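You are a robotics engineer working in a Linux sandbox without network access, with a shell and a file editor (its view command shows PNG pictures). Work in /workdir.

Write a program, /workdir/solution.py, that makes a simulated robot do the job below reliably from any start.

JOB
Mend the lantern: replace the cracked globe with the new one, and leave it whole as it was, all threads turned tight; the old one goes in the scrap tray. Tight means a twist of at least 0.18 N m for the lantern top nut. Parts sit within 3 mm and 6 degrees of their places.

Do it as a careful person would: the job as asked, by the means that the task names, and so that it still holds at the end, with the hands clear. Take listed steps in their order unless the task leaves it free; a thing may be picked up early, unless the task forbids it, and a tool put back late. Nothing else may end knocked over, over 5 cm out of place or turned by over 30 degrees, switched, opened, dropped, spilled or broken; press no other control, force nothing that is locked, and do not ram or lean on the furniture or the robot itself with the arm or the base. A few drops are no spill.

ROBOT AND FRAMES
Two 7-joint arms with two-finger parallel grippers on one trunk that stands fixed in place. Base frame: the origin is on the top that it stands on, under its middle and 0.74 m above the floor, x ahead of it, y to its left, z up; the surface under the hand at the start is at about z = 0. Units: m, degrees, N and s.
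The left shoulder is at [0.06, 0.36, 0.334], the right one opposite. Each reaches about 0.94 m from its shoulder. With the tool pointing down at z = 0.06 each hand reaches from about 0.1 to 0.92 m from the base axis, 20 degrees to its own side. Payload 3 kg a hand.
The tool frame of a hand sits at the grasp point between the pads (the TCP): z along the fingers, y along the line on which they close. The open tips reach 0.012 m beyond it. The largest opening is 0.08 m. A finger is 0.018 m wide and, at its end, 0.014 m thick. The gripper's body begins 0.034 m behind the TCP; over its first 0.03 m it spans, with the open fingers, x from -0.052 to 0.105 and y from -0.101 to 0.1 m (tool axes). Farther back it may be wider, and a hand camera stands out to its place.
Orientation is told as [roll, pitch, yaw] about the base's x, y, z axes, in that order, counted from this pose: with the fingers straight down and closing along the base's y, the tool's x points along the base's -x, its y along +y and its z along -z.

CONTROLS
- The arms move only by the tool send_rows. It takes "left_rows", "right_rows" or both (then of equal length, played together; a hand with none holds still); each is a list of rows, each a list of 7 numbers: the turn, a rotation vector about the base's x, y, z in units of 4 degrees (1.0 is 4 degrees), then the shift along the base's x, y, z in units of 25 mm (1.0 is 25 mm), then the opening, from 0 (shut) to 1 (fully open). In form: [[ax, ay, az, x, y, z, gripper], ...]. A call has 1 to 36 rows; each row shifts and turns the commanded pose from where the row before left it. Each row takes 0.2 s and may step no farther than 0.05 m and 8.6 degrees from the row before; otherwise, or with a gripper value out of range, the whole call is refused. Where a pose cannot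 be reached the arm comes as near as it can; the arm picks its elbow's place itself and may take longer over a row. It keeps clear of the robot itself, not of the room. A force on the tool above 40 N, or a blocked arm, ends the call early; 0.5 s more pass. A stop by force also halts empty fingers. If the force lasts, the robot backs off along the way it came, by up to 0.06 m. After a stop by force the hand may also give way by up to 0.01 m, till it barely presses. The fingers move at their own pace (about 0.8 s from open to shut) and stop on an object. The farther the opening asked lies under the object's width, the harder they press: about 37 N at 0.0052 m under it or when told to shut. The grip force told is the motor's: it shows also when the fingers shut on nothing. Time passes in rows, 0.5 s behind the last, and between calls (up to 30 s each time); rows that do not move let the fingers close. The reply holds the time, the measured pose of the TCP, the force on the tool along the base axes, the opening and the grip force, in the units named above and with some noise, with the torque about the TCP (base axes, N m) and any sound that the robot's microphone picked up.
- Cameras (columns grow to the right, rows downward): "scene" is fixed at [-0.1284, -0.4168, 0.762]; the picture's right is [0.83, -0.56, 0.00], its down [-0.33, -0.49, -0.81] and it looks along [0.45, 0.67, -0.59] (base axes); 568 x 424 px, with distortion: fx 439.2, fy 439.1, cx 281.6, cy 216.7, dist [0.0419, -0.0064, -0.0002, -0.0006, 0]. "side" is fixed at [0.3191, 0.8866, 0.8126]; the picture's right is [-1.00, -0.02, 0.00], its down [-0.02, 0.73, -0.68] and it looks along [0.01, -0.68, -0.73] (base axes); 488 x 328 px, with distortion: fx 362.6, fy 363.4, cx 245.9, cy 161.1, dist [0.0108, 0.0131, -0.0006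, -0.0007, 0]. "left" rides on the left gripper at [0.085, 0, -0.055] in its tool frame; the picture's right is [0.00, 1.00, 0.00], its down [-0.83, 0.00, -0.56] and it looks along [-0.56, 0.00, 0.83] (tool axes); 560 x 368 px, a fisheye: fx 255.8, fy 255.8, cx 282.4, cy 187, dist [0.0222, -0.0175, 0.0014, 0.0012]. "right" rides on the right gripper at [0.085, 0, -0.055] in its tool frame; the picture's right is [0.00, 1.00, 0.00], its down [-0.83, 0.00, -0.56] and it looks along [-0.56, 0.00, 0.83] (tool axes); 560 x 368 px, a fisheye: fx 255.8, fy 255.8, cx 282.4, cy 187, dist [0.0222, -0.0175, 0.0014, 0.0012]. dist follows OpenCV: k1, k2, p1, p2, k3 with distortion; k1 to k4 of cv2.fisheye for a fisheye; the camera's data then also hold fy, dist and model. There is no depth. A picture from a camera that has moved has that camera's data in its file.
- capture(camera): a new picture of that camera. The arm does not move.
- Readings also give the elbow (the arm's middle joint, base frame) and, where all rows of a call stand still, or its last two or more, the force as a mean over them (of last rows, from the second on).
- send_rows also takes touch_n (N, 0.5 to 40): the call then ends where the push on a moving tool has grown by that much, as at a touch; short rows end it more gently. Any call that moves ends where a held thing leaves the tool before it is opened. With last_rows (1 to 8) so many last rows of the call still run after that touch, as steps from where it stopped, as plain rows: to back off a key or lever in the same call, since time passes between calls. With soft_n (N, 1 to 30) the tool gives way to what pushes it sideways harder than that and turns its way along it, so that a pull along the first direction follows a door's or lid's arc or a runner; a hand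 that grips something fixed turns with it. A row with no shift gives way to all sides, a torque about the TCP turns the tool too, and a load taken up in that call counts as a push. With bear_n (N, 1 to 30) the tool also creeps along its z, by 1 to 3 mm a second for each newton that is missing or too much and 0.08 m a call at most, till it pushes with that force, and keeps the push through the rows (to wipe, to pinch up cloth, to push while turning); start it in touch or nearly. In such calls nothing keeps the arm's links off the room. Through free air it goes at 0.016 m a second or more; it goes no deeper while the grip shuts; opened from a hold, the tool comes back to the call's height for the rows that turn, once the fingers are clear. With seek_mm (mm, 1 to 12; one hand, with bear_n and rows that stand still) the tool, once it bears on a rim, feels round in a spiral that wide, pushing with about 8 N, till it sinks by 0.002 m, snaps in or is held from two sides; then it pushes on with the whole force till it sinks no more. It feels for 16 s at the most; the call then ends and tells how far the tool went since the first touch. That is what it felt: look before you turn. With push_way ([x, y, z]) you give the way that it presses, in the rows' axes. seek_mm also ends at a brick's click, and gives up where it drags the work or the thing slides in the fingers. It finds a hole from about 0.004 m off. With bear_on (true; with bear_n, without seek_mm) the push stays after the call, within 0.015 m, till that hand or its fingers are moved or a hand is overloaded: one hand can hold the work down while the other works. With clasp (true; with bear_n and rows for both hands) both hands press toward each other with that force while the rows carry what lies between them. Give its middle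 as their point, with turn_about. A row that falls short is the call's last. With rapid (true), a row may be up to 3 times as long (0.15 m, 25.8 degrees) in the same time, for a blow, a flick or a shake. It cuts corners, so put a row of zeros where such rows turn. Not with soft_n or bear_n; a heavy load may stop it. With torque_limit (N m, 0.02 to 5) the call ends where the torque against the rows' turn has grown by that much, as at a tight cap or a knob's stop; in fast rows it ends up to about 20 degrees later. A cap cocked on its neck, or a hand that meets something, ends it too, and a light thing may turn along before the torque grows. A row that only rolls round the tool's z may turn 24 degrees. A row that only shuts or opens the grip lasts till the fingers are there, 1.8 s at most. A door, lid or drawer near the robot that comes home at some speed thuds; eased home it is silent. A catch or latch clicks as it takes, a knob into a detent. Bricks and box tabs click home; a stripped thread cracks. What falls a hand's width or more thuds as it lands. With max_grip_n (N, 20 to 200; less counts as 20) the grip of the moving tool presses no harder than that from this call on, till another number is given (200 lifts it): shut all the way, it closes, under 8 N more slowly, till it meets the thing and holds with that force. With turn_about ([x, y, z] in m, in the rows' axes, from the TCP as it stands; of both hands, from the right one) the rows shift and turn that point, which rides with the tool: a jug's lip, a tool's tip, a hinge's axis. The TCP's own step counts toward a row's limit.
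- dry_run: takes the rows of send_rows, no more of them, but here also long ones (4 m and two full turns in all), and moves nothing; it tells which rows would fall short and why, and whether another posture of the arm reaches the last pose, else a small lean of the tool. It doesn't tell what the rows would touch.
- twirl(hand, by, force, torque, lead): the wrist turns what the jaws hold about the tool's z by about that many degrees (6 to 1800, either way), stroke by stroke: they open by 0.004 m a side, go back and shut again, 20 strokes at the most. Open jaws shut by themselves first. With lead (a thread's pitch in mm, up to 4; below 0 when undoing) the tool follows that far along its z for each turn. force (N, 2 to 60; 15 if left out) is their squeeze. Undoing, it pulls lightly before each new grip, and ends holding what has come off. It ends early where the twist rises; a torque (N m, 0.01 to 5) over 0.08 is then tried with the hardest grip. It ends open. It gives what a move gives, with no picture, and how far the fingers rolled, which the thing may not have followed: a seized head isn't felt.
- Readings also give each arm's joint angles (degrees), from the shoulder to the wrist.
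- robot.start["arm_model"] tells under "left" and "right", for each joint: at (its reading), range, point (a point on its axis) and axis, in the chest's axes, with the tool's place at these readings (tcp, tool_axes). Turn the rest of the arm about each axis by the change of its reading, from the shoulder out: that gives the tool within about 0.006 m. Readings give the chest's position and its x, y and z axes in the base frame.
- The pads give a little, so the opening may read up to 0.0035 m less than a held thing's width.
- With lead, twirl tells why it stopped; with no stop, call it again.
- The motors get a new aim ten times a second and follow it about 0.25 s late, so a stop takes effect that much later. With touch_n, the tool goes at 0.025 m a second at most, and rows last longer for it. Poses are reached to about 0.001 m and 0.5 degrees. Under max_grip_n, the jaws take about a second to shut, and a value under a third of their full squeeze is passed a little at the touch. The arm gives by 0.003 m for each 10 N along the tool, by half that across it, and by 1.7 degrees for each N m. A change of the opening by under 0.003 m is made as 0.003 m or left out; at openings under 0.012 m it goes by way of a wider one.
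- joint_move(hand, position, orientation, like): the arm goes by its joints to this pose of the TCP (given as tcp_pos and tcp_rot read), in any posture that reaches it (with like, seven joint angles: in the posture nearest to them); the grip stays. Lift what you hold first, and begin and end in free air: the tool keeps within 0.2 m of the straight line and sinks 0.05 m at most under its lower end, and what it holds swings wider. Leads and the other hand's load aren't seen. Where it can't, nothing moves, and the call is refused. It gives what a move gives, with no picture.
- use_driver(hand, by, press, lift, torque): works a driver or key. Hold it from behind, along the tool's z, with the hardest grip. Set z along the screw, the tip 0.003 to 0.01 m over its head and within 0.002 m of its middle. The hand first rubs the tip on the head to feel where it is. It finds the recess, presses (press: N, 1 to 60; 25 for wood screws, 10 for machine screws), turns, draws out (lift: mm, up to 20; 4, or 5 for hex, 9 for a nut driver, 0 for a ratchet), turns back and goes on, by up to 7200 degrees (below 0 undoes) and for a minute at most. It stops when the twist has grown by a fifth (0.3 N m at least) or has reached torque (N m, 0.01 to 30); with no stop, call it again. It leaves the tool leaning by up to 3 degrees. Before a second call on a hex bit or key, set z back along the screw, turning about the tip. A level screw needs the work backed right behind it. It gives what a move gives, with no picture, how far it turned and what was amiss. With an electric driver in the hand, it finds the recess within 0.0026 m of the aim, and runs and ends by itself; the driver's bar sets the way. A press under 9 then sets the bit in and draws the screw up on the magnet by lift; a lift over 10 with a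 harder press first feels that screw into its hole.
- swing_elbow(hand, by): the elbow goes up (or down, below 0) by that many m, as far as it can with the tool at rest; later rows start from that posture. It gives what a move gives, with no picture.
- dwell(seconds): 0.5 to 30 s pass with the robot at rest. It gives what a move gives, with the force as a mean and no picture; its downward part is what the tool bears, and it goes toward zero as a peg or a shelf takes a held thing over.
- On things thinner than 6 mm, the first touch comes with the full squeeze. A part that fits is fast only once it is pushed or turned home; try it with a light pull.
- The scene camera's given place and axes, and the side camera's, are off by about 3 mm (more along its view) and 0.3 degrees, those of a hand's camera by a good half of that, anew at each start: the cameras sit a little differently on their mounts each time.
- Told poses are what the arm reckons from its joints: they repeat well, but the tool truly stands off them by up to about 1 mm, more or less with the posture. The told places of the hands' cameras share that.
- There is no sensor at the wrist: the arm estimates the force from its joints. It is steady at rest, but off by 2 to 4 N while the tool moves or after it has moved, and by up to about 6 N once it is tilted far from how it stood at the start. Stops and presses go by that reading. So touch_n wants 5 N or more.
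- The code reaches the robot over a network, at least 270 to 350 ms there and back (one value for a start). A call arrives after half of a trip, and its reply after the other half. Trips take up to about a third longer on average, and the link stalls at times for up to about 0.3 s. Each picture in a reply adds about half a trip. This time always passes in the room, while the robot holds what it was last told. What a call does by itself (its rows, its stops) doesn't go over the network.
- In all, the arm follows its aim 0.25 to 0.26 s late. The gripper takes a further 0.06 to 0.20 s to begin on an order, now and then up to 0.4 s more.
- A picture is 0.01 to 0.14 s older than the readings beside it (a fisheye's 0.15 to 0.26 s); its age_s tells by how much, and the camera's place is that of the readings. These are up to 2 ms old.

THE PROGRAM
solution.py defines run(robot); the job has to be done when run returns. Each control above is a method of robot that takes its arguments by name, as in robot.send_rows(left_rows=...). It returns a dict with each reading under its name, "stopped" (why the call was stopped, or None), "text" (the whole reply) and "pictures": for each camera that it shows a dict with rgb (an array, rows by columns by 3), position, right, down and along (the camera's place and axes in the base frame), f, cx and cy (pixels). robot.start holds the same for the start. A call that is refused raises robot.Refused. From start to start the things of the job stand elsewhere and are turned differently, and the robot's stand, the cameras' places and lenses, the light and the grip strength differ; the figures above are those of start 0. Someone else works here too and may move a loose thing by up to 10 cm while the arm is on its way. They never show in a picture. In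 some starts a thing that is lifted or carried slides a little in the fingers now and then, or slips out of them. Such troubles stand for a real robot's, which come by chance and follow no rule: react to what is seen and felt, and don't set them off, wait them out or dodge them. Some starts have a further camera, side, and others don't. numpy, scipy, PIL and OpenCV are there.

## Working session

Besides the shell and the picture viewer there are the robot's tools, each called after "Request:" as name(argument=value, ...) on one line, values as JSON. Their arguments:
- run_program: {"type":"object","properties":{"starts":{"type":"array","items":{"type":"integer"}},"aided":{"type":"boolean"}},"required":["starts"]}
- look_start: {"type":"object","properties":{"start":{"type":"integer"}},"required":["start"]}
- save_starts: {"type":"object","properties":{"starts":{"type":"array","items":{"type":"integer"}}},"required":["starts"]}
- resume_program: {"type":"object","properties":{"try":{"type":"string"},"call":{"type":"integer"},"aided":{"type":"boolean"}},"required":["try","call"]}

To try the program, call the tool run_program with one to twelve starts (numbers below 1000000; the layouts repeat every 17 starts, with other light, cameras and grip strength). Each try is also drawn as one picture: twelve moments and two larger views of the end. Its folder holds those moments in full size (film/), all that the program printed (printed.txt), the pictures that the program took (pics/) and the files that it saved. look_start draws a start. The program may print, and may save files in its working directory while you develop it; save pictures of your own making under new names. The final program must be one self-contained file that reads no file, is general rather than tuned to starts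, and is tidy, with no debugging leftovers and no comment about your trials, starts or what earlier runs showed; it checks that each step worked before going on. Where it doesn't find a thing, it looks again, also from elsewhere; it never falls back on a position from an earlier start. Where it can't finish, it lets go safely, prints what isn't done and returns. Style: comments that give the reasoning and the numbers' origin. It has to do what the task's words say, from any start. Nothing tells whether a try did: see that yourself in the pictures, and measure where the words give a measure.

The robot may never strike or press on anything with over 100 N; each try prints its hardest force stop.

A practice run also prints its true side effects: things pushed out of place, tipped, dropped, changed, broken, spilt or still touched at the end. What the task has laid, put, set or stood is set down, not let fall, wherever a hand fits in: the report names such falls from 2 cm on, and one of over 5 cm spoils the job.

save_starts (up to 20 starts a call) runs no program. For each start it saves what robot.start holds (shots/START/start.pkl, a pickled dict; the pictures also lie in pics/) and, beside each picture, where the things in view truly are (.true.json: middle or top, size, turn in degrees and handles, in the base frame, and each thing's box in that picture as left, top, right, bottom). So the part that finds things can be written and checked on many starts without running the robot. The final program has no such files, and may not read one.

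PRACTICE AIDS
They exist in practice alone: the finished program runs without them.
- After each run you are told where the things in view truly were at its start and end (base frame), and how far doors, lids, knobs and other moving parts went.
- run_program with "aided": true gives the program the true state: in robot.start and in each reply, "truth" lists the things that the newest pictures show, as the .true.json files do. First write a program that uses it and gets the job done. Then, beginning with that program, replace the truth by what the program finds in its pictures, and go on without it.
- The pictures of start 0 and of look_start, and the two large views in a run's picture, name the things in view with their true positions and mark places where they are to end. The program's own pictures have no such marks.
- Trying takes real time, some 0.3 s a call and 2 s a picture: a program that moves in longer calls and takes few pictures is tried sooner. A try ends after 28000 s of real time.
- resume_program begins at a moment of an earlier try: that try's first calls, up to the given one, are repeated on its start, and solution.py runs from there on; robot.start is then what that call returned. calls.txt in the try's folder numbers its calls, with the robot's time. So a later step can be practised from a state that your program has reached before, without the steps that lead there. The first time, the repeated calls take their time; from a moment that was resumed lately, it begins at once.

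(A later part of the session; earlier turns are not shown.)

```bash
cd /workdir; cat dev/steps.py; cat dev/t60.py; cat dev/t21.py; cat dev/mkres.py; cat dev/x_state.py; cat dev/logs.py; cat dev/full.py; python3 dev/steps.py 044_start1032 | fold -w 200 | head -60
```

```text
import sys,re
L=open(f'/workdir/runs/{sys.argv[1]}/log.txt').read().split('\n'); n=0; lo=int(sys.argv[2]) if len(sys.argv)>2 else 0; hi=int(sys.argv[3]) if len(sys.argv)>3 else 10**9
out=[]
for l in L:
    if l[:1].isdigit(): n=int(l.split()[0])
    if l.startswith('STEP') and lo<=n<=hi:
        m=re.match(r"STEP (\S+) (\w+) held (.*?) stack (\[.*?\]) trouble (.*?) \{",l)
        out.append('%d %s%s%s%s'%(n,m[1],'' if m[2]=='right' else '(L)','' if m[3]=='None' else ':'+m[3],'' if m[5]=='None' else ' <'+m[5][:60]+'>'))
print(' | '.join(out))
# how many of the places 7 and 10 cm round each set-aside spot allow no grip with either arm?
exec(open('/workdir/dev/t21.py').read().split("if __name__")[0])
import sys,copy
PARK=[-115,20,-11,29,5,130,-2]
def first_aside(run):
    n=0
    for l in open(f'/workdir/runs/{run}/log.txt'):
        if l[:1].isdigit(): n=int(l.split()[0])
        if l.startswith('STEP put_aside'): return n
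def spots_with(j,cost):
    out={}
    for name in('nut','hood','ring'):
        j.stack=[p for p in j.stack if p!=name]; j.things.pop(name,None)
        s=next(cost(j,PARTS[name].shape.radius,j.lantern)); j.things[name]=resting(name,s); out[name]=s
    return out
def level_of(j,name):
    """0 proper grip with this arm, 1 other grip, 2 only the other arm, 3 none"""
    op=min(PARTS[name].width+0.026,0.08)
    def any_(G): return any(j.rate(p,0.05,op,[name])>0 for p in G)
    if any_(j.proper_grips(name)): return 0
    if any_(j.other_grips(name)): return 1
    j.arm,j.other=j.other,j.arm; k=j.other.side+'_joint angles'; old=j.arm.readings[k]; j.arm.readings[k]=PARK
    ok=any_(j.proper_grips(name)) or any_(j.other_grips(name))
    j.arm.readings[k]=old; j.arm,j.other=j.other,j.arm
    return 2 if ok else 3
def variant(want,weight):
    def f(self,radius,near):
        spots = Plan(near, 0.5, 0.02).points(0.0).reshape(-1, 3)
        low, high = (np.min([self.room.gap(points)] + [body.gap(points) for body in self.bodies()], 0) for points in (spots + 8 * MM * UP, spots + 0.12 * UP))
        reach, apart = (np.linalg.norm((spots - arm.shoulder)[:, :2], axis=1) for arm in (self.arm, self.other))
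        lacks = [0.06 + radius - low, 0.16 - high, 0.38 - apart, abs(reach - 0.52) - 0.1, weight*(want-self.room.gap(spots+0.22*UP))]
        cost = np.linalg.norm(spots - near, axis=1) + 4 * np.maximum(lacks, 0).sum(0)
        cost[low < radius + 0.025] = np.inf
        yield spots[cost.argmin()]
    return f
def variant2(want,weight,hi):
    def f(self,radius,near):
        spots = Plan(near, 0.5, 0.02).points(0.0).reshape(-1, 3)
        low, mid, high = (np.min([self.room.gap(points)] + [body.gap(points) for body in self.bodies()], 0) for points in (spots + z * UP for z in (8*MM,0.12,0.22)))
        reach, apart = (np.linalg.norm((spots - arm.shoulder)[:, :2], axis=1) for arm in (self.arm, self.other))
        lacks = [0.06 + radius - low, hi*(0.16 - mid), 0.38 - apart, abs(reach - 0.52) - 0.1, weight*(want-high)]
        cost = np.linalg.norm(spots - near, axis=1) + 4 * np.maximum(lacks, 0).sum(0)
        cost[low < radius + 0.025] = np.inf
        yield spots[cost.argmin()]
    return f
VARS={'c':variant2(0.2,1,1),'d':variant2(0.21,1,0),'e':variant2(0.21,2,1),'now':Job.free_spots,'a':variant(0.2,1),'b':variant(0.2,2)}
def one(run):
    start=int(run.split('start')[1]); n=first_aside(run); out=[]; full=replay(run,start).room
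    for key in sys.argv[1:]:
        j=state(run,start,n); j.arm.readings[j.other.side+'_joint angles']=PARK
        S=spots_with(j,VARS[key]); j.room=full; j.things.pop('old globe',None); j.things['new globe']=j.seated('new globe'); j.stack=['new globe']; row=[]
        for name,s in S.items():
            L=[]
            for d,h in [(d,h) for d,o in((0.07,0),(0.1,15)) for h in range(o,360,30)]:
                p=s+d*level(h); q=(p+8*MM*UP)[None]
                if min([j.room.gap(q)[0]]+[b.gap(q)[0] for b in j.bodies(name)])<PARTS[name].shape.radius+0.005: continue
                j.things[name]=resting(name,p); L.append(level_of(j,name))
            j.things[name]=resting(name,s); row.append((name,s[:2].round(2),np.bincount(L,minlength=4),np.linalg.norm(s-j.lantern)))
        out.append((key,row))
    return run,out
if __name__=='__main__':
    from multiprocessing import Pool
    by={}
    for r in sorted(glob.glob('/workdir/runs/03[467]_start2*/log.txt')): r=r.split('/')[-2]; by[int(r.split('start')[1])%17]=r
    tot={}; far={}
    with Pool(2) as p:
        for run,out in p.imap(one,[by[k] for k in sorted(by)]):
            for key,row in out:
                print(run,key,*['%s %s %s'%r[:3] for r in row],flush=True); tot[key]=tot.get(key,0)+sum(r[2] for r in row); far.setdefault(key,[]).extend(r[3] for r in row)
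    print(tot,{k:np.mean(v).round(3) for k,v in far.items()})
exec(open('/workdir/dev/use.py').read())
import re,ast
def state(run,start,upto):
    j=replay(run,start,upto); n=0
    for l in open(f'/workdir/runs/{run}/log.txt'):
        if l[:1].isdigit(): n=int(l.split()[0])
        if n>upto: break
        if l.startswith('STEP'): last=l
    m=re.match(r"STEP (\S+) (\w+) held (.*?) stack (\[.*?\]) trouble (.*?) (\{.*)",last)
    if m[2]!=j.arm.side: j.arm,j.other=j.other,j.arm
    j.stack=ast.literal_eval(m[4]); j.things={n:Body({'base':BASE,'tray':TRAY}.get(n) or PARTS[n].shape,np.array(f)*MM) for n,f in ast.literal_eval(m[6]).items()}
    j.arm.aim=j.arm.pose
    return j
def why(j,pose,rise,opening,ignore):
    joints=[None]; mg=99
    poses=[(pose[0]+s*rise*UP,pose[1]) for s in (0,0.4,1)]
    for p,a in poses:
        q,r=j.arm.inverse(p,a,joints[-1]); joints.append(q); mg=min(mg,r)
    return '%d/%d'%(mg,1e3*j.clearance(poses,joints[1:],opening,ignore))
def who(j,pose,rise,opening,ignore):
    joints=[None]; mg=99; poses=[(pose[0]+s*rise*UP,pose[1]) for s in (0,0.4,1)]
    for p,a in poses:
        q,r=j.arm.inverse(p,a,joints[-1]); joints.append(q); mg=min(mg,r)
    hand=hand_spheres(opening); S=np.vstack([np.column_stack([p+hand[:,:3]@a.T,hand[:,3]]) for p,a in poses]+[j.arm.link_spheres(q) for q in joints[1:]])
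    m,r=S[:,:3],S[:,3]; o=j.other.link_spheres(j.other.joints,whole=True)
    G={'room':j.room.gap(m),'other':(np.linalg.norm(m[:,None]-o[:,:3],axis=-1)-o[:,3]-0.02).min(1),'table':np.where(r>0.0125,m[:,2],1)}
    G.update({n:b.gap(m) for n,b in j.things.items() if n not in ignore}); out=[]
    for n,g in G.items():
        g=g-r; i=g.argmin()
        if g[i]<0.012: out.append('%s %d @%s'%(n,g[i]*1e3,(hand[i%len(hand)]*1e3).round().astype(int).tolist() if i<3*len(hand) else 'link'))
    return 'q%d '%mg+'; '.join(out)
if __name__=='__main__':
    j=state('028_start61',61,547); print(np.degrees(j.arm.limits).T, np.degrees(j.other.limits).T)
    for sl in (0,15): print(sl,[why(j,p,0.05,0.058,['hood']) for p in j.grips('hood',[sl])])
    a=show_room(j)
    j=state('028_start52',52,519)
    for sl in (-25,-15,0,15,30,45,50): print(sl,[why(j,p,0.05,0.07,['ring']) for p in j.grips('ring',[sl])])
    b=show_room(j)
    j=state('028_start56',56,480); c=show_room(j)
    tile([a,b,c],3)
# mkres.py RUN CALL -> dev/x_state.py : rebuilds the Job's state at the first STEP logged at that call
exec(open('/workdir/dev/t21.py').read().rsplit("if __name__",1)[0])
import sys,zlib,base64
run,call=sys.argv[1],int(sys.argv[2]); start=int(run.split('start')[1])
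j=state(run,start,call)
for n in ('base','tray','new globe'): pass
st=pickle.load(open(f'/workdir/shots/{start%17}/start.pkl','rb'))
F=pickle.load(open(f'/workdir/runs/{run}/fits.pkl','rb')); m=[f for f in F if f['views'] and f['views'][0] and f['views'][0]<=call][-1]['mount']
keep={k:v for k,v in st.items() if k in('arm_model','chest position','chest axes')}
D=dict(keep=keep,side=j.arm.side,stack=j.stack,things={n:b.foot.tolist() for n,b in j.things.items()},mount=m.tolist(),readings={k:v for k,v in j.arm.readings.items() if k.startswith(('left_','right_'))},room=base64.b64encode(zlib.compress(np.packbits(j.room.solid).tobytes())).decode())
import json
open('/workdir/dev/x_state.py','w').write('import json,zlib,base64\n_D=json.loads(%r)\n'%json.dumps(D,default=lambda a:np.asarray(a).tolist())+'''
def restore(robot):
    robot.start={**_D['readings'],**_D['keep'],**robot.start}
    j=Job(robot)
    if j.arm.side!=_D['side']: j.arm,j.other=j.other,j.arm
    j.stack=_D['stack']; j.things={n:Body({'base':BASE,'tray':TRAY}.get(n) or PARTS[n].shape,f) for n,f in _D['things'].items()}
    j.arm.mount.error=np.array(_D['mount']); j.arm.mount.known=True; j.overview=[1]; j.arm.idle_torques=[0.0]; j.arm.asked=j.arm.opening
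    j.room.solid=np.unpackbits(np.frombuffer(zlib.decompress(base64.b64decode(_D['room'])),np.uint8)).reshape(j.room.solid.shape).astype(bool)
    return j
''')
print(D['stack'],D['things'])
import json,zlib,base64
_D=json.loads('{"keep": {"chest position": [0.0, -0.0, 0.334], "chest axes": [[1.0, -0.0004, 0.0], [0.0004, 1.0, 0.0], [0.0, 0.0, 1.0]], "arm_model": {"left": {"at": [-7.92, -15.55, -1.53, 124.47, -0.43, 71.1, -9.3], "range": [[-164.0, 164.0], [-99.0, 99.0], [-164.0, 164.0], [6.0, 174.0], [-164.0, 164.0], [-33.0, 179.0], [-209.0, 119.0]], "point": [[0.06, 0.36, 0.0], [0.06, 0.36, 0.0], [-0.0239, 0.3483, 0.3045], [0.0545, 0.3615, 0.3266], [0.4393, 0.4248, 0.2801], [0.4393, 0.4248, 0.2801], [0.5261, 0.4389, 0.1731]], "axis": [[0.0, 0.0, -1.0], [-0.1378, 0.9905, 0.0], [0.2655, 0.0369, -0.9634], [-0.1632, 0.9866, -0.0071], [-0.9336, -0.1521, 0.3243], [-0.1608, 0.987, 0.0], [0.0004, 0.0, 1.0]], "slides": [false, false, false, false, false, false, false], "tcp": [0.5261, 0.4389, 0.0731], "tool_axes": [[-1.0, 0.0008, 0.0004], [0.0008, 1.0, 0.0], [-0.0004, 0.0, -1.0]]}, "right": {"at": [16.4, -6.79, 19.18, 108.95, 2.27, 77.49, 34.99], "range": [[-164.0, 164.0], [-99.0, 99.0], [-164.0, 164.0], [6.0, 174.0], [-164.0, 164.0], [-33.0, 179.0], [-209.0, 119.0]], "point": [[0.06, -0.36, 0.0], [0.06, -0.36, 0.0], [0.0241, -0.3706, 0.3138], [0.0907, -0.3227, 0.323], [0.4107, -0.0949, 0.3202], [0.4107, -0.0949, 0.3202], [0.4828, -0.0445, 0.2132]], "axis": [[0.0, 0.0, 1.0], [-0.2824, 0.9593, 0.0], [-0.1135, -0.0334, 0.993], [-0.5797, 0.8139, -0.0389], [0.8, 0.5595, -0.2168], [-0.5732, 0.8195, -0.0002], [0.0, -0.0003, -1.0]], "slides": [false, false, false, false, false, false, false], "tcp": [0.4828, -0.0445, 0.1132], "tool_axes": [[-1.0, 0.0003, 0.0], [0.0003, 1.0, -0.0003], [0.0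, -0.0003, -1.0]]}}}, "side": "right", "stack": ["new globe"], "things": {"base": [0.318, 0.11520000000000001, 0.0008], "tray": [0.3187, -0.2112, 0.0], "nut": [0.4379, -0.0234, 0.0004], "hood": [0.4074, 0.0039, 0.0013000000000000002], "old globe": [0.3182, -0.2112, 0.0043], "new globe": [0.318, 0.11520000000000001, 0.0778], "ring": [0.5384, -0.164, 0.0]}, "mount": [-0.0005262600859186454, 0.0011291399077710846, -0.0023077415859650645, 0.0020460669952080818, 0.0026883185590151665, 0.000186527094785892], "readings": {"left_tcp_pos": [-0.1972, 0.8054, 0.7059], "left_tcp_rot": [-0.1, -0.1, 120.1], "left_force": [-0.5, -1.2, -0.5], "left_moment": [0.11, -0.08, 0.05], "left_grip_width": 0.0799, "left_grip_force": 0.1, "left_joint angles": [-116.9, 19.1, -5.8, 31.8, 2.6, 129.2, -0.7], "left_elbow": [-0.0289, 0.5171, 0.6061], "right_tcp_pos": [0.5376, -0.1645, 0.0257], "right_tcp_rot": [-0.1, -0.3, 52.1], "right_force": [-0.3, -1.1, -1.5], "right_moment": [0.09, -0.13, 0.09], "right_grip_width": 0.0424, "right_grip_force": 31.0, "right_joint angles": [28.8, 29.3, -5.4, 132.0, 8.4, 18.7, -36.0], "right_elbow": [0.2619, -0.2581, 0.5691], "left_mean force": [-0.5, -1.17, -0.53], "right_mean force": [-0.32, -1.32, -1.63]}, "room": "eJztnU+P27gZh+lxEO1hMM4xwAZ2gB56DdDD5hBYOfXab9AdoPd2jikwtbzdQ2/dfoJMP0aBAonSAMkt0+OeMs6m2OlpR8kUGSdRpP4okdYrmqJkWZIdLwk80Ixi/SEfviRFZ6g4jlhssVgsFovFYrFYLBaLxWLpHM+wfx1011j3nKZrrJP/rq5VdG2XbFUeE+pex431edJdryrq/axzLhNNlHOV63ThmDMSDMB3glPChYAfe6VsTXxdkK9RTU401zhb43xFNFHGVa7TteMT4ve54LXgFXgjeE/4JDBda6DJ24DgaLbqPslzwzWaZN3yfVzxOptwLOP2XMD9XhK3c0HopUQSF+fFNnbFNR5nOOIaqtd+DS4L8nNe83x9ci+ybjURx04F2nYsPbsKsl3mZXYlyvQyzuI2FOTcckbgO8Kp4ALlB0YXadnRPPZqUNRmvK95Pgl1vm4cfxtXq1eyfevS8SgursOyTU78CseLuOV+TwTc63NwDl6nDC7BG/A+pc/5FDEmiasRGPIyr3gOHdS100C5PonL65Qax114HsU1xxyPBWckds8Flync7z73Owch/IYT1gMsAhPgAVdsUW+0oC7NveL74P3GUdGxK7Cu45mmDunqFHUsactxHOvH1muPO66E449o9+H32p+QrzClHwm/3pixEWcIHoK/gheEnwRRwj9O0H6caa6F/aH4zEq4Co/TdrRunnk7NyurR4pjWd5txLGnnNeN9ePduKHrX3PF2CZCHiMZu9zvI8YG8Dt4CV4IfhS8JXxg7Ddz9BGhOGcoiJL+Pxyg/FZB41z2y3XzOEcep2q9oWgc0/F1W45d5fzSMx0bNeF4T5Qfz1/SZnmibHl5Oxw4dn4SwK/zDsCtA7fOHISMfRWyiRvmz83bC/T/XzjyPBUo8L5OfxwhL3NNvcmhOJbj+bbjWDoeCU41jvl9/HPN6yXjyVPi1xX55mXeL+JDSg9+++HiGO+EnJv399+azqFQ5N1N761uWUeoI35Zu0Ecy/rea8Gxp6A6pu20+gx7tsZ1k/w8F46l34Eo9x5gJdwEw/S4/om4b7T7DsZx/bJjJSb3ovxr5e8viGHUE7+oDmkcy/asLceuhiqOv4nL57SMjp8Kx9KvjOHEwcTMwSSLCfS/g4u0X+/NS45b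QFz3yLZHHHs1yxrtSCDPo0NxTNuythxLlyMNRY7ps11Yo07d5Pk6i9LnYZf47Um/YzPOo3xs/A4cY/9hyXEJJf75ffwC/Ar3+nHF8n4Cv7S+qKiOJW66bdsxnVOj43iTY1kP5xWvJ9uIA3nsROTRIfGUlPXQTP+lEh/895JjEqrUgfQeHH/CRsGYufMx88Ih7p/zELzU5y/As5Kpb9A5dqOsHXPbd6zOranfBZgcT3G/gVfNrzxfksfjSbodUL+8nA/A9WJ675QYeWb+fHI+es49cNNQF5Y/f/S3PWQVxFPggwDMGX9mi3DPs7K+QXUs3Uo6iOO+8FU0b2tyLNscH3UxcNM5CLV9Vr9/SI65J+ryQMbxmJTxngEaIxhrsx8Mny1yvHq6C0JxVahOfg7YDeaze6y0baCOJQ7Z16FjOgejm8OlqGOGRdsD7uO+D8FdsI+87CEvfc43OBb9FrsN7oBbv0UeJ8SxdGHyQGPkgeFz0jF1W8+vTNzmMTgC942fpP2D4piOP3rLbbXbhWM3ys/HaLzn8CKt52xOI8r6TpmvRRz+nuXHWVXi7Da4w9LIumf4HD+P2iZ0mXh/wO+POFbLYFOOpR/pyo2KvVN0jos8Lxz/mi07birJON5UUhzn6rfIs8ZxJ231KNLP9Y00qP6rOl7k9QXLOz7YkI820g2Wc5x79hf57cjxYhykOi6a9yuao6vlmOf3mOX74l1J3DHvT1S3Q5bmdQviWM47qc/xOvfUs8lxzq0udd1ntpmkYznulm5lXd4ix0VzgBT5eSdaHnMt9UU/p8Qd32J5t3KcsE2Ox4QJW3q+p/P80vdS3P7c3NK0z5afF7ptq4398cLxUGGsQRPjiz7oc0hd9hPbGMdDtjw3eMDy3mVc0+2ww3L7nJISx962xDGdK1LnkK6zLL6HyjE2LadtjmNd0s0N79pzUNNpm+O4LEnXu/QM1EbaYBy76zq2qVrq1nGzcWxTtWQd737qtj+2bfUm0gYd2zjuKNm2evfTBp+dbFvdUdqStrpHHds5jWbTln1/bOO4hWTb6t1P1vHuJ+t495N1vPtpSxz3rOP2Enc8sXOZO526dWzb6k2kLWmrKzm2/xegXlp23MaaL6s5Vue51L8HtGm1xMvzuDPH681zbeLvAXchfU6ObaqXeFlax7udeFlONtcf079T+kwc/x3MFA4F9zVsPi0/O3UWx25BHN/ZXsczxtflyNbqiMTPVZgXEJQgr3kIfMFqqVvHpf8P5AEcj+F4yNfUWTkzrSfpN+b4GqYVYGYiBVpHpPMsFa0/Q/9N73jUVVs9Etfla5EFUbq+mQvH3jPs57k5akZOQynndwbmGoIVmWnw83VCdZ0l3d8J6daTmuTW9el0zOVl8y7JGk7RBP/+UDgO0nVJk/65yWemLxRuVD5qyS/PSmwgqkBo4Hvw77zrSNxLmnR/F6TCy6/9OHaVOKZrMqlrKsu6kMR44ljOizSRZHkMWf7v4fZLj+SfSvzy2Jvfxq3fQd4OwawE38DUgKgDsn2YCXJ3Sx2PFYbk5+7iWF3vdBTr31HixWSNPEeOt5tIqmMdfI2c5dh28W9xAOYgUvMYVmBOtpSAZWvpyZ+lfxLrsh+AZ8cvcjwppsO2uuo7BTwZz564t8J1Peo41pXHWNnP19bg44HD5MjxnTGLP0waKxM9sg4EpA1Ydu0EJsfKqE1dJ7VFx26ctdlVj0scx7Ld5vc8XMNvhfLQko50Jg/Sd9O069jkWvTxYbpEfmGepE/d2jktO/ZqnNORjl1xj2v1ywWO1XXp1PWEsO/a04gdg0+vu3Jsjun+j7j1ayWOHQ0tjrnqwh0nY7PFWqYNx7GpPJSy+SP4yDntuhzyrk9PfNY/we2PwC3k6SbydKMgT7o17bbIsRcrcZyMvdZNvPLv68tjZOYIBOAtSN4f1mV5uCELvTkL3ID57gzl4YMpgOMxHN+D47vI023RNtE8uQpb5Jj3F0kMex/Sd24tYpg+K+vmdxjTz/dofu79GeUxTQeqI15u/wI/ZHiSt+zIe5esnf0/L3vvY6tl8Am8iZI152PUxbDH3y0QMr+HzriPQVcfrvu4/z1N/6M69ghx5nhzfl+ieeH38QiOX6bv/Fi00y1yA9wF85ReiC1hxokyAjBP1owfN5z/Z+A6xlYHeFYC/gH7BIchCICfe5Yv6X+IY3W98E3EsSeu61yJdyPGUTanrb53Q/f70hp7mn3qmn2GdzL0QY/DUp5OI/aE4wPE1ivBa3D1CnlQ4e+Lu1q1HOSzsXhOQrheonm5ZNl3FH6u71nNsTo30YnjM7J2PO7DOQEY0zgXynhrC5iivKZ864gt8J30/Uqc/w7S97bxtfETxO/8PVuR3ILkfaCerjzCJccXkHoOqeew9x+W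fh8xLXNc0FZLx3Q+sU3Hkzj/3ocvwX6cvuODzmf2vKwPUee4F/vVrfpZ3b8V7au7X4G/92Ia5/E1zAivIPUSjq+I4zM4PoPjM5j7XsRwLcdx9h6HEaENt3+Il9/1xF3+Enyl7P8yrvbO5q5R321D59vpXK36s+mY9PcQBPjZxxZNR5h+9TaapqudFn8DR9ekK/dLy7jpvlb93YS8B90+V/l39feic1X5DP3ddC9l92q65+J7CcEMTNPmAI49xLEHzx48eyz7bvFw0S8rfnvLfuV7FqXfNmLXsgqyT+bzWmSemiL38bF3hHF34+N6i8VisVgsFovFYrFYLBaLxWKxWCwWi8Viqcf/AThLVGo="}')

def restore(robot):
    robot.start={**_D['readings'],**_D['keep'],**robot.start}
    j=Job(robot)
    if j.arm.side!=_D['side']: j.arm,j.other=j.other,j.arm
    j.stack=_D['stack']; j.things={n:Body({'base':BASE,'tray':TRAY}.get(n) or PARTS[n].shape,f) for n,f in _D['things'].items()}
    j.arm.mount.error=np.array(_D['mount']); j.arm.mount.known=True; j.overview=[1]; j.arm.idle_torques=[0.0]; j.arm.asked=j.arm.opening
    j.room.solid=np.unpackbits(np.frombuffer(zlib.decompress(base64.b64decode(_D['room'])),np.uint8)).reshape(j.room.solid.shape).astype(bool)
    return j
_run=run
_next=Job.next_step
def _ns(s):
    st=_next(s); r=_R[0]
    r.log('STEP',getattr(st,'__name__',None),s.arm.side,'held',s.held,'stack',s.stack,'trouble',repr(s.trouble),{n:np.round(b.foot*1e3,1).tolist() for n,b in s.things.items()})
    return st
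Job.next_step=_ns
_lower=Job.lower
def _lw(s,foot):
    h=_lower(s,foot); _R[0].log('LOWER',s.held,'%.1f'%(h*1e3),'in_hand',s.in_hand.foot*1e3); return h
Job.lower=_lw
_sn=Job.sight_nut
def _snn(s,h):
    x=_sn(s,h); T=_R[0].truth
    _R[0].log('NUT %.2f'%(x*1e3),*(['true %.1f'%(T['lantern top nut']['centre'][2]*1e3-193.5),'yaw nut %d hood %d base %d'%(T['lantern top nut']['yaw'],T['lantern hood']['yaw'],T['gas lantern base']['yaw']),T['gas lantern base']['centre'][:2]] if 'lantern top nut' in T and 'gas lantern base' in T else [])); return x
Job.sight_nut=_snn
_run=run
_next=Job.next_step
def _ns(s):
    st=_next(s); r=_R[0]
    r.log('STEP',getattr(st,'__name__',None),s.arm.side,'held',s.held,'stack',s.stack,'trouble',repr(s.trouble),{n:np.round(b.foot*1e3,1).tolist() for n,b in s.things.items()})
    return st
Job.next_step=_ns
_lower=Job.lower
def _lw(s,foot):
    h=_lower(s,foot); _R[0].log('LOWER',s.held,'%.1f'%(h*1e3),'in_hand',s.in_hand.foot*1e3); return h
Job.lower=_lw
_sn=Job.sight_nut
def _snn(s,h):
    x=_sn(s,h); T=_R[0].truth
    _R[0].log('NUT %.2f'%(x*1e3),*(['true %.1f'%(T['lantern top nut']['centre'][2]*1e3-193.5),'yaw nut %d hood %d base %d'%(T['lantern top nut']['yaw'],T['lantern hood']['yaw'],T['gas lantern base']['yaw']),T['gas lantern base']['centre'][:2]] if 'lantern top nut' in T and 'gas lantern base' in T else [])); return x
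Job.sight_nut=_snn
def run(robot):
    traced(robot,_run)
0 survey(L) | 26 calibrate | 67 find_new_globe | 93 take_nut_off | 340 put_aside:nut | 357 pick | 368 put_aside:hood | 385 pick | 396 put_aside:ring | 407 pick | 420 scrap:old globe | 435 pick | 464 p
ut_aside:new globe | 476 pick | 508 put_aside:new globe | 520 pick | 551 put_aside:new globe | 563 back_off <Unfinished('the new globe is not where it was')> | 566 search | 703 back_off <NoWay('the ne
w globe is nowhere to be seen')> | 703 change_arms | 712 calibrate(L) | 734 search(L) | 753 pick(L) | 786 put_aside(L):new globe | 798 pick(L) | 836 put_aside(L):new globe | 847 pick(L) | 887 put_asid
e(L):new globe | 899 pick(L) | 933 put_aside(L):new globe | 946 pick(L) | 985 put_aside(L):new globe | 997 pick(L) | 1027 put_aside(L):new globe | 1039 pick(L) | 1070 put_aside(L):new globe | 1082 pic
k(L) | 1125 put_aside(L):new globe | 1135 pick(L) | 1174 put_aside(L):new globe | 1186 pick(L) | 1224 put_aside(L):new globe | 1237 pick(L) | 1249 put_aside(L):new globe | 1261 pick(L) | 1274 seat(L):
new globe | 1289 pick(L) | 1300 seat(L):ring | 1300 back_off(L):ring <NoWay('the left hand finds no clear way to [0.2  0.14 0.17]'> | 1301 put_aside(L):ring | 1312 change_arms(L) | 1318 pick | 1329 se
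at:ring | 1341 pick | 1352 seat:hood | 1369 pick | 1377 back_off <Unfinished('the hand was stopped: the force on the tool chan> | 1380 pick | 1390 back_off <Unfinished('the hand was stopped: the force
 on the tool chan> | 1393 pick | 1403 back_off <Unfinished('the hand was stopped: the force on the tool chan> | 1406 pick | 1414 back_off <Unfinished('the hand was stopped: the force on the tool chan>
 | 1417 pick | 1425 back_off <Unfinished('the hand was stopped: the force on the tool chan> | 1428 pick | 1436 back_off <Unfinished('the hand was stopped: the force on the tool chan> | 1439 pick
```

```bash
cd /workdir; ls runs | tail -40; ls runs/044_start1032; wc runs/044_start1032/printed.txt; grep -n "STEP\|Trying" runs/044_start1032/printed.txt | cut -c1-220 | head -120
```

```text
039_start1000
039_start1001
039_start1002
039_start1003
039_start1004
039_start1005
039_start1006
039_start1007
039_start1008
039_start1009
039_start1010
039_start1011
040_start220
041_start220
042_start1001
042_start1012
042_start1013
042_start1014
042_start1015
042_start1016
042_start1017
042_start1018
042_start1019
042_start1020
042_start1021
042_start1022
043_start1023
043_start1024
043_start1025
043_start1026
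043_start1027
043_start1028
043_start1029
043_start1030
043_start1031
043_start1032
043_start1033
043_start1034
044_start1031
044_start1032
calls.txt
film
film.png
fits.pkl
log.txt
pics
printed.txt
solution.py
v0006.pkl
v0014.pkl
v0018.pkl
v0022.pkl
v0026.pkl
v0034.pkl
v0040.pkl
v0047.pkl
v0054.pkl
v0058.pkl
v0062.pkl
v0067.pkl
v0074.pkl
v0078.pkl
v0082.pkl
v0086.pkl
v0093.pkl
v0099.pkl
v0123.pkl
v0147.pkl
v0172.pkl
v0187.pkl
v0202.pkl
v0226.pkl
v0251.pkl
v0276.pkl
v0301.pkl
v0317.pkl
v0333.pkl
v0338.pkl
v0339.pkl
v0352.pkl
v0357.pkl
v0363.pkl
v0367.pkl
v0380.pkl
v0385.pkl
v0391.pkl
v0395.pkl
v0402.pkl
v0407.pkl
v0415.pkl
v0419.pkl
v0430.pkl
v0435.pkl
v0440.pkl
v0444.pkl
v0448.pkl
v0452.pkl
v0458.pkl
v0463.pkl
v0471.pkl
v0476.pkl
v0484.pkl
v0488.pkl
v0492.pkl
v0496.pkl
v0502.pkl
v0507.pkl
v0515.pkl
v0520.pkl
v0527.pkl
v0531.pkl
v0535.pkl
v0539.pkl
v0545.pkl
v0550.pkl
v0558.pkl
v0563.pkl
v0572.pkl
v0579.pkl
v0587.pkl
v0592.pkl
v0599.pkl
v0603.pkl
v0607.pkl
v0614.pkl
v0618.pkl
v0624.pkl
v0631.pkl
v0636.pkl
v0640.pkl
v0649.pkl
v0659.pkl
v0664.pkl
v0668.pkl
v0672.pkl
v0679.pkl
v0687.pkl
v0691.pkl
v0698.pkl
v0703.pkl
v0719.pkl
v0727.pkl
v0734.pkl
v0741.pkl
v0745.pkl
v0749.pkl
v0753.pkl
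v0759.pkl
v0763.pkl
v0770.pkl
v0774.pkl
v0780.pkl
v0785.pkl
v0793.pkl
v0798.pkl
v0806.pkl
v0810.pkl
v0817.pkl
v0824.pkl
v0830.pkl
v0835.pkl
v0842.pkl
v0847.pkl
v0859.pkl
v0864.pkl
v0874.pkl
v0881.pkl
v0886.pkl
v0894.pkl
v0899.pkl
v0909.pkl
v0913.pkl
v0917.pkl
v0921.pkl
v0927.pkl
v0932.pkl
v0941.pkl
v0946.pkl
v0953.pkl
v0957.pkl
v0964.pkl
v0972.pkl
v0979.pkl
v0984.pkl
v0992.pkl
v0997.pkl
v1007.pkl
v1011.pkl
v1015.pkl
v1021.pkl
v1026.pkl
v1034.pkl
v1039.pkl
v1046.pkl
v1050.pkl
v1054.pkl
v1058.pkl
v1064.pkl
v1069.pkl
v1077.pkl
v1082.pkl
v1093.pkl
v1098.pkl
v1105.pkl
v1112.pkl
v1119.pkl
v1124.pkl
v1130.pkl
v1135.pkl
v1146.pkl
v1153.pkl
v1161.pkl
v1168.pkl
v1173.pkl
v1181.pkl
v1186.pkl
v1193.pkl
v1197.pkl
v1204.pkl
v1211.pkl
v1218.pkl
v1223.pkl
v1232.pkl
v1237.pkl
v1243.pkl
v1248.pkl
v1256.pkl
v1261.pkl
v1269.pkl
v1273.pkl
v1283.pkl
v1289.pkl
v1295.pkl
v1299.pkl
v1307.pkl
v1312.pkl
v1324.pkl
v1328.pkl
v1335.pkl
v1341.pkl
v1347.pkl
v1351.pkl
v1364.pkl
v1369.pkl
v1375.pkl
v1388.pkl
v1401.pkl
v1412.pkl
v1423.pkl
v1434.pkl
v1445.pkl
 10 175 873 runs/044_start1032/printed.txt
1:Trying again: the new globe is not where it was.
2:Trying again: the new globe is nowhere to be seen.
3:Trying again: the left hand finds no clear way to [0.2  0.14 0.17].
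4:Trying again: the hand was stopped: the force on the tool changed by as much as was asked.
5:Trying again: the hand was stopped: the force on the tool changed by as much as was asked.
6:Trying again: the hand was stopped: the force on the tool changed by as much as was asked.
7:Trying again: the hand was stopped: the force on the tool changed by as much as was asked.
8:Trying again: the hand was stopped: the force on the tool changed by as much as was asked.
9:Trying again: the hand was stopped: the force on the tool changed by as much as was asked.
```

```bash
cd /workdir; grep -n "^STEP" runs/044_start1032/log.txt | sed -n '9,60p' | sed -E "s/'(base|tray|old globe)': \[[^]]*\],? ?//g" | cut -c1-260; echo; sed -n '/^STEP pick/,$p' runs/044_start1032/log.txt | awk '/^43[5-9] |^4[4-6][0-9] |^47[0-6] /' | cut -c1-240
```

```text
488:STEP put_aside right held ring stack ['old globe'] trouble None {'new globe': [484.6, 139.9, 28.0], 'nut': [405.1, -1.8, -1.0], 'hood': [486.3, -162.4, -2.0]}
503:STEP pick right held None stack ['old globe'] trouble None {'new globe': [484.6, 139.9, 28.0], 'nut': [405.1, -1.8, -1.0], 'hood': [486.3, -162.4, -2.0], 'ring': [385.9, 78.0, -1.3]}
521:STEP scrap right held old globe stack [] trouble None {'new globe': [484.6, 139.9, 28.0], 'nut': [405.1, -1.8, -1.0], 'hood': [486.3, -162.4, -2.0], 'ring': [385.9, 78.0, -1.3]}
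540:STEP pick right held None stack [] trouble None {'new globe': [484.6, 139.9, 28.0], 'nut': [405.1, -1.8, -1.0], 'hood': [486.3, -162.4, -2.0], 'ring': [385.9, 78.0, -1.3], }
572:STEP put_aside right held new globe stack [] trouble None {'nut': [405.1, -1.8, -1.0], 'hood': [486.3, -162.4, -2.0], 'ring': [385.9, 78.0, -1.3], }
604:STEP pick right held None stack [] trouble None {'nut': [405.1, -1.8, -1.0], 'hood': [486.3, -162.4, -2.0], 'ring': [385.9, 78.0, -1.3], 'new globe': [467.4, -34.1, 26.2]}
643:STEP put_aside right held new globe stack [] trouble None {'nut': [405.1, -1.8, -1.0], 'hood': [486.3, -162.4, -2.0], 'ring': [385.9, 78.0, -1.3], }
659:STEP pick right held None stack [] trouble None {'nut': [405.1, -1.8, -1.0], 'hood': [486.3, -162.4, -2.0], 'ring': [385.9, 78.0, -1.3], 'new globe': [406.7, 205.7, 26.5]}
697:STEP put_aside right held new globe stack [] trouble None {'nut': [405.1, -1.8, -1.0], 'hood': [486.3, -162.4, -2.0], 'ring': [385.9, 78.0, -1.3], }
729:STEP back_off right held None stack [] trouble Unfinished('the new globe is not where it was') {'nut': [405.1, -1.8, -1.0], 'hood': [486.3, -162.4, -2.0], 'ring': [385.9, 78.0, -1.3], 'new globe': [359.0, -6.0, 28.0]}
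733:STEP search right held None stack [] trouble None {'nut': [405.1, -1.8, -1.0], 'hood': [486.3, -162.4, -2.0], 'ring': [385.9, 78.0, -1.3], 'new globe': [359.0, -6.0, 28.0]}
905:STEP back_off right held None stack [] trouble NoWay('the new globe is nowhere to be seen') {'nut': [405.1, -1.8, -1.0], 'hood': [486.3, -162.4, -2.0], 'ring': [385.9, 78.0, -1.3], 'new globe': [359.0, -6.0, 28.0]}
906:STEP change_arms right held None stack [] trouble None {'nut': [405.1, -1.8, -1.0], 'hood': [486.3, -162.4, -2.0], 'ring': [385.9, 78.0, -1.3], 'new globe': [359.0, -6.0, 28.0]}
916:STEP calibrate left held None stack [] trouble None {'nut': [405.1, -1.8, -1.0], 'hood': [486.3, -162.4, -2.0], 'ring': [385.9, 78.0, -1.3], 'new globe': [359.0, -6.0, 28.0]}
940:STEP search left held None stack [] trouble None {'nut': [405.1, -1.8, -1.0], 'hood': [486.3, -162.4, -2.0], 'ring': [385.9, 78.0, -1.3], 'new globe': [359.0, -6.0, 28.0]}
964:STEP pick left held None stack [] trouble None {'nut': [405.1, -1.8, -1.0], 'hood': [486.3, -162.4, -2.0], 'ring': [385.9, 78.0, -1.3], 'new globe': [354.8, -22.5, 26.4]}
1000:STEP put_aside left held new globe stack [] trouble None {'nut': [405.1, -1.8, -1.0], 'hood': [486.3, -162.4, -2.0], 'ring': [385.9, 78.0, -1.3], }
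1016:STEP pick left held None stack [] trouble None {'nut': [405.1, -1.8, -1.0], 'hood': [486.3, -162.4, -2.0], 'ring': [385.9, 78.0, -1.3], 'new globe': [333.8, 240.1, 27.7]}
1057:STEP put_aside left held new globe stack [] trouble None {'nut': [405.1, -1.8, -1.0], 'hood': [486.3, -162.4, -2.0], 'ring': [385.9, 78.0, -1.3], }
1072:STEP pick left held None stack [] trouble None {'nut': [405.1, -1.8, -1.0], 'hood': [486.3, -162.4, -2.0], 'ring': [385.9, 78.0, -1.3], 'new globe': [309.9, 427.9, 27.3]}
1115:STEP put_aside left held new globe stack [] trouble None {'nut': [405.1, -1.8, -1.0], 'hood': [486.3, -162.4, -2.0], 'ring': [385.9, 78.0, -1.3], }
1135:STEP pick left held None stack [] trouble None {'nut': [405.1, -1.8, -1.0], 'hood': [486.3, -162.4, -2.0], 'ring': [385.9, 78.0, -1.3], 'new globe': [396.3, -106.1, 27.3]}
1172:STEP put_aside left held new globe stack [] trouble None {'nut': [405.1, -1.8, -1.0], 'hood': [486.3, -162.4, -2.0], 'ring': [385.9, 78.0, -1.3], }
1189:STEP pick left held None stack [] trouble None {'nut': [405.1, -1.8, -1.0], 'hood': [486.3, -162.4, -2.0], 'ring': [385.9, 78.0, -1.3], 'new globe': [297.2, 18.5, 27.1]}
1231:STEP put_aside left held new globe stack [] trouble None {'nut': [405.1, -1.8, -1.0], 'hood': [486.3, -162.4, -2.0], 'ring': [385.9, 78.0, -1.3], }
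1263:STEP pick left held None stack [] trouble None {'nut': [405.1, -1.8, -1.0], 'hood': [486.3, -162.4, -2.0], 'ring': [385.9, 78.0, -1.3], 'new globe': [433.6, -296.2, 27.4]}
1296:STEP put_aside left held new globe stack [] trouble None {'nut': [405.1, -1.8, -1.0], 'hood': [486.3, -162.4, -2.0], 'ring': [385.9, 78.0, -1.3], }
1312:STEP pick left held None stack [] trouble None {'nut': [405.1, -1.8, -1.0], 'hood': [486.3, -162.4, -2.0], 'ring': [385.9, 78.0, -1.3], 'new globe': [489.6, 13.5, 27.6]}
1346:STEP put_aside left held new globe stack [] trouble None {'nut': [405.1, -1.8, -1.0], 'hood': [486.3, -162.4, -2.0], 'ring': [385.9, 78.0, -1.3], }
1362:STEP pick left held None stack [] trouble None {'nut': [405.1, -1.8, -1.0], 'hood': [486.3, -162.4, -2.0], 'ring': [385.9, 78.0, -1.3], 'new globe': [414.0, 179.3, 27.6]}
1408:STEP put_aside left held new globe stack [] trouble None {'nut': [405.1, -1.8, -1.0], 'hood': [486.3, -162.4, -2.0], 'ring': [385.9, 78.0, -1.3], }
1422:STEP pick left held None stack [] trouble None {'nut': [405.1, -1.8, -1.0], 'hood': [486.3, -162.4, -2.0], 'ring': [385.9, 78.0, -1.3], 'new globe': [309.9, 353.0, 27.3]}
1464:STEP put_aside left held new globe stack [] trouble None {'nut': [405.1, -1.8, -1.0], 'hood': [486.3, -162.4, -2.0], 'ring': [385.9, 78.0, -1.3], }
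1480:STEP pick left held None stack [] trouble None {'nut': [405.1, -1.8, -1.0], 'hood': [486.3, -162.4, -2.0], 'ring': [385.9, 78.0, -1.3], 'new globe': [189.9, -9.0, 27.3]}
1521:STEP put_aside left held new globe stack [] trouble None {'nut': [405.1, -1.8, -1.0], 'hood': [486.3, -162.4, -2.0], 'ring': [385.9, 78.0, -1.3], }
1550:STEP pick left held None stack [] trouble None {'nut': [405.1, -1.8, -1.0], 'hood': [486.3, -162.4, -2.0], 'ring': [385.9, 78.0, -1.3], 'new globe': [396.6, 473.7, 27.5]}
1569:STEP put_aside left held new globe stack [] trouble None {'nut': [405.1, -1.8, -1.0], 'hood': [486.3, -162.4, -2.0], 'ring': [385.9, 78.0, -1.3], }
1585:STEP pick left held None stack [] trouble None {'nut': [405.1, -1.8, -1.0], 'hood': [486.3, -162.4, -2.0], 'ring': [385.9, 78.0, -1.3], 'new globe': [345.0, 276.9, -0.2]}
1601:STEP seat left held new globe stack [] trouble None {'nut': [405.1, -1.8, -1.0], 'hood': [486.3, -162.4, -2.0], 'ring': [385.9, 78.0, -1.3], }
1621:STEP pick left held None stack ['new globe'] trouble None {'nut': [405.1, -1.8, -1.0], 'hood': [486.3, -162.4, -2.0], 'ring': [385.9, 78.0, -1.3], 'new globe': [203.6, 136.9, 76.7]}
1635:STEP seat left held ring stack ['new globe'] trouble None {'nut': [405.1, -1.8, -1.0], 'hood': [486.3, -162.4, -2.0], 'new globe': [203.6, 136.9, 76.7]}
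1636:STEP back_off left held ring stack ['new globe'] trouble NoWay('the left hand finds no clear way to [0.2  0.14 0.17]') {'nut': [405.1, -1.8, -1.0], 'hood': [486.3, -162.4, -2.0], 'new globe': [203.6, 136.9, 76.7]}
1638:STEP put_aside left held ring stack ['new globe'] trouble None {'nut': [405.1, -1.8, -1.0], 'hood': [486.3, -162.4, -2.0], 'new globe': [203.6, 136.9, 76.7]}
1653:STEP change_arms left held None stack ['new globe'] trouble None {'nut': [405.1, -1.8, -1.0], 'hood': [486.3, -162.4, -2.0], 'new globe': [203.6, 136.9, 76.7], 'ring': [383.6, 96.9, -0.4]}
1660:STEP pick right held None stack ['new globe'] trouble None {'nut': [405.1, -1.8, -1.0], 'hood': [486.3, -162.4, -2.0], 'new globe': [203.6, 136.9, 76.7], 'ring': [383.6, 96.9, -0.4]}
1674:STEP seat right held ring stack ['new globe'] trouble None {'nut': [405.1, -1.8, -1.0], 'hood': [486.3, -162.4, -2.0], 'new globe': [203.6, 136.9, 76.7]}
1692:STEP pick right held None stack ['new globe', 'ring'] trouble None {'nut': [405.1, -1.8, -1.0], 'hood': [486.3, -162.4, -2.0], 'new globe': [206.1, 137.8, 74.3], 'ring': [206.1, 137.8, 138.3]}
1706:STEP seat right held hood stack ['new globe', 'ring'] trouble None {'nut': [405.1, -1.8, -1.0], 'new globe': [206.1, 137.8, 74.3], 'ring': [206.1, 137.8, 138.3]}
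1729:STEP pick right held None stack ['new globe', 'ring', 'hood'] trouble None {'nut': [405.1, -1.8, -1.0], 'new globe': [206.1, 137.6, 74.1], 'ring': [206.1, 137.6, 138.1], 'hood': [206.1, 137.6, 159.1]}
1739:STEP back_off right held None stack ['new globe', 'ring', 'hood'] trouble Unfinished('the hand was stopped: the force on the tool changed by as much as was asked') {'nut': [405.4, -1.9, -1.4], 'new globe': [206.1, 137.6, 74.1], 'ring': [206.1, 137.6, 138.
1743:STEP pick right held None stack ['new globe', 'ring', 'hood'] trouble None {'nut': [405.4, -1.9, -1.4], 'new globe': [206.1, 137.6, 74.1], 'ring': [206.1, 137.6, 138.1], 'hood': [206.1, 137.6, 159.1]}
1755:STEP back_off right held None stack ['new globe', 'ring', 'hood'] trouble Unfinished('the hand was stopped: the force on the tool changed by as much as was asked') {'nut': [405.6, -2.2, -1.5], 'new globe': [206.1, 137.6, 74.1], 'ring': [206.1, 137.6, 138.

435 capture right {'base': (204, 137, 99, -138, 0), 'new': (486, 175, 28, -11, 90), 'ring': (386, 78, 11, -99, 0), 'hood': (486, -163, 13, 175, 0), 'nut': (405, -2, 7, -71, 0), 'cra': (275, -159, 39, -153, 0), 'tray': (270, -160, 15, -90, 0
436 dry every row is in reach
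437 t727.0 send_rows r 6  [0.2734, -0.1608, 0.3053] [-0.3, 44.7, 13.0] F [1.7, -0.8, -3.2] Mz -0.13 w 0.0802 0.1 q [28, -15, 5, 140, 14, 99, 15] 
438 dry every row is in reach
439 t730.8 send_rows r 13  [0.428, 0.2253, 0.3045] [-0.1, 0.4, -38.8] F [-0.3, -0.8, 1.1] Mz 0.03 w 0.0802 0.0 q [46, 28, 14, 85, -7, 68, 100] 
440 capture right {'base': (204, 137, 99, -138, 0), 'new': (486, 175, 28, -11, 90), 'ring': (386, 78, 11, -99, 0), 'hood': (486, -163, 13, 175, 0), 'nut': (405, -2, 7, -71, 0), 'cra': (275, -159, 39, -153, 0)}
441 dry every row is in reach
442 dry every row is in reach
443 t735.3 send_rows r 12  [0.4395, 0.1115, 0.3047] [0.3, 0.2, 51.2] F [0.8, -0.1, 0.4] Mz -0.17 w 0.0802 0.1 q [28, 12, 24, 108, -5, 61, 4] 
444 capture right {'base': (204, 137, 99, -138, 0), 'new': (486, 175, 28, -11, 90), 'ring': (386, 78, 11, -99, 0), 'hood': (486, -163, 13, 175, 0), 'nut': (405, -2, 7, -71, 0), 'cra': (275, -159, 39, -153, 0), 'tray': (270, -160, 15, -90, 0
445 dry every row is in reach
446 dry every row is in reach
447 t739.8 send_rows r 12  [0.5526, 0.1237, 0.3047] [0.1, -0.2, 141.5] F [-0.5, 1.0, 1.3] Mz -0.02 w 0.0802 0.1 q [20, 30, 32, 85, -16, 70, -88] 
448 capture right {'base': (204, 137, 99, -138, 0), 'new': (486, 175, 28, -11, 90), 'ring': (386, 78, 11, -99, 0), 'hood': (486, -163, 13, 175, 0), 'nut': (405, -2, 7, -71, 0), 'cra': (275, -159, 39, -153, 0)}
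449 dry every row is in reach
450 dry every row is in reach
451 t744.4 send_rows r 12  [0.541, 0.2366, 0.3044] [0.2, 0.0, -129.0] F [-1.5, -1.6, -0.8] Mz -0.02 w 0.0802 0.1 q [31, 53, 41, 51, -32, 85, -169] 
452 capture right {'base': (204, 137, 99, -138, 0), 'new': (486, 175, 28, -11, 90), 'ring': (386, 78, 11, -99, 0), 'hood': (486, -163, 13, 175, 0), 'nut': (405, -2, 7, -71, 0), 'cra': (275, -159, 39, -153, 0)}
453 dry every row is in reach
454 dry every row is in reach
455 t749.4 send_rows r 14  [0.4726, 0.1778, 0.3054] [-0.4, 44.9, 169.6] F [0.5, -0.7, 4.1] Mz 0.26 w 0.0802 0.1 q [39, 20, 25, 104, -63, 60, -73] 
456 dry every row is in reach
457 t751.8 send_rows r 6  [0.4722, 0.1787, 0.0964] [0.3, 44.9, 170.1] F [-0.2, -0.9, 4.0] Mz 0.22 w 0.0802 0.1 q [43, 41, 20, 102, -80, 54, -54] 
458 capture right {'base': (204, 137, 99, -138, 0), 'new': (486, 175, 28, -11, 90), 'ring': (386, 78, 11, -99, 0), 'hood': (486, -163, 13, 175, 0), 'nut': (405, -2, 7, -71, 0), 'cra': (275, -159, 39, -153, 0), 'tray': (270, -160, 15, -90, 0
459 t753.5 send_rows r 1  [0.4715, 0.1782, 0.0955] [0.0, 45.3, 170.0] F [0.9, -0.1, 4.0] Mz 0.17 w 0.0802 0.2 q [43, 41, 20, 102, -81, 54, -53] 
460 t754.5 send_rows r 1  [0.4685, 0.1782, 0.0967] [0.0, 45.3, 169.9] F [0.7, -0.6, 3.7] Mz 0.14 w 0.0802 0.2 q [43, 41, 20, 102, -81, 54, -53] 
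461 t757.6 send_rows r 11 {'touch_n': 8} [0.4688, 0.1789, 0.0438] [0.0, 45.2, 169.9] F [0.7, -0.6, 4.2] Mz 0.14 w 0.0802 0.0 q [45, 47, 18, 99, -84, 53, -49] 
462 t759.2 send_rows r 1 {'max_grip_n': 20} [0.4688, 0.1789, 0.044] [0.0, 45.2, 169.9] F [0.4, -1.1, 5.2] Mz 0.13 w 0.0695 17.0 q [45, 47, 18, 99, -84, 53, -49] 
463 capture right {'base': (204, 137, 99, -138, 0), 'new': (486, 175, 28, -11, 90), 'ring': (386, 78, 11, -99, 0), 'hood': (486, -163, 13, 175, 0), 'nut': (405, -2, 7, -71, 0), 'cra': (275, -159, 39, -153, 0), 'tray': (270, -160, 15, -90, 0
464 t761.6 send_rows r 5  [0.469, 0.1779, 0.0743] [0.0, 45.2, 169.9] F [-0.6, -0.2, 1.4] Mz 0.12 w 0.0695 17.5 q [44, 43, 19, 101, -82, 53, -51] 
465 dry every row is in reach
466 t763.6 send_rows r 3  [0.4683, 0.1784, 0.1592] [0.0, 45.3, 170.0] F [0.3, -0.4, 3.4] Mz 0.03 w 0.0695 17.1 q [42, 34, 21, 105, -76, 55, -58] 
467 dry every row is in reach
468 t767.0 send_rows r 11  [0.4434, -0.0616, 0.1584] [0.1, -0.1, 127.8] F [0.4, 1.1, 1.7] Mz 0.01 w 0.0695 17.2 q [5, 7, 32, 140, -7, 34, -85] 
469 dry every row is in reach
470 t768.8 send_rows r 3  [0.444, -0.0608, 0.0833] [0.0, -0.1, 127.9] F [-0.8, -2.1, 0.9] Mz 0.04 w 0.0695 17.2 q [10, 19, 26, 139, -20, 25, -76] 
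471 capture right {'base': (204, 137, 99, -138, 0), 'new': (444, -61, 60, -53, 90), 'ring': (386, 78, 11, -99, 0), 'hood': (486, -163, 13, 175, 0), 'nut': (405, -2, 7, -71, 0), 'cra': (275, -159, 39, -153, 0), 'tray': (270, -160, 15, -90, 0
472 t770.9 send_rows r 1  [0.4438, -0.0613, 0.0835] [0.1, -0.1, 127.9] F [-0.5, -2.1, 0.5] Mz 0.05 w 0.0695 17.5 q [10, 19, 26, 139, -20, 25, -76] 
473 t775.2 send_rows r 18 {'touch_n': 6} [0.4434, -0.0615, 0.0516] [0.0, -0.2, 127.9] F [-0.8, -1.3, 0.4] Mz -0.05 w 0.0695 17.1 q [13, 24, 22, 138, -24, 21, -72] stopped in row 18 (right hand): the force on the tool passed its limit at 40 
474 t776.5 send_rows r 1  [0.4434, -0.0615, 0.0516] [0.0, -0.2, 127.9] F [-1.0, -1.4, 0.7] Mz -0.04 w 0.0798 0.1 q [13, 24, 22, 138, -24, 21, -72] 
475 t778.3 send_rows r 5  [0.4431, -0.062, 0.1012] [0.0, -0.1, 127.9] F [0.1, 0.6, 0.5] Mz -0.07 w 0.0798 0.0 q [8, 16, 28, 140, -17, 27, -78] 
476 capture right {'base': (204, 137, 99, -138, 0), 'new': (439, -56, 28, -52, 90), 'ring': (386, 78, 11, -99, 0), 'hood': (486, -163, 13, 175, 0), 'nut': (405, -2, 7, -71, 0), 'cra': (275, -159, 39, -153, 0), 'tray': (270, -160, 15, -90, 0
```

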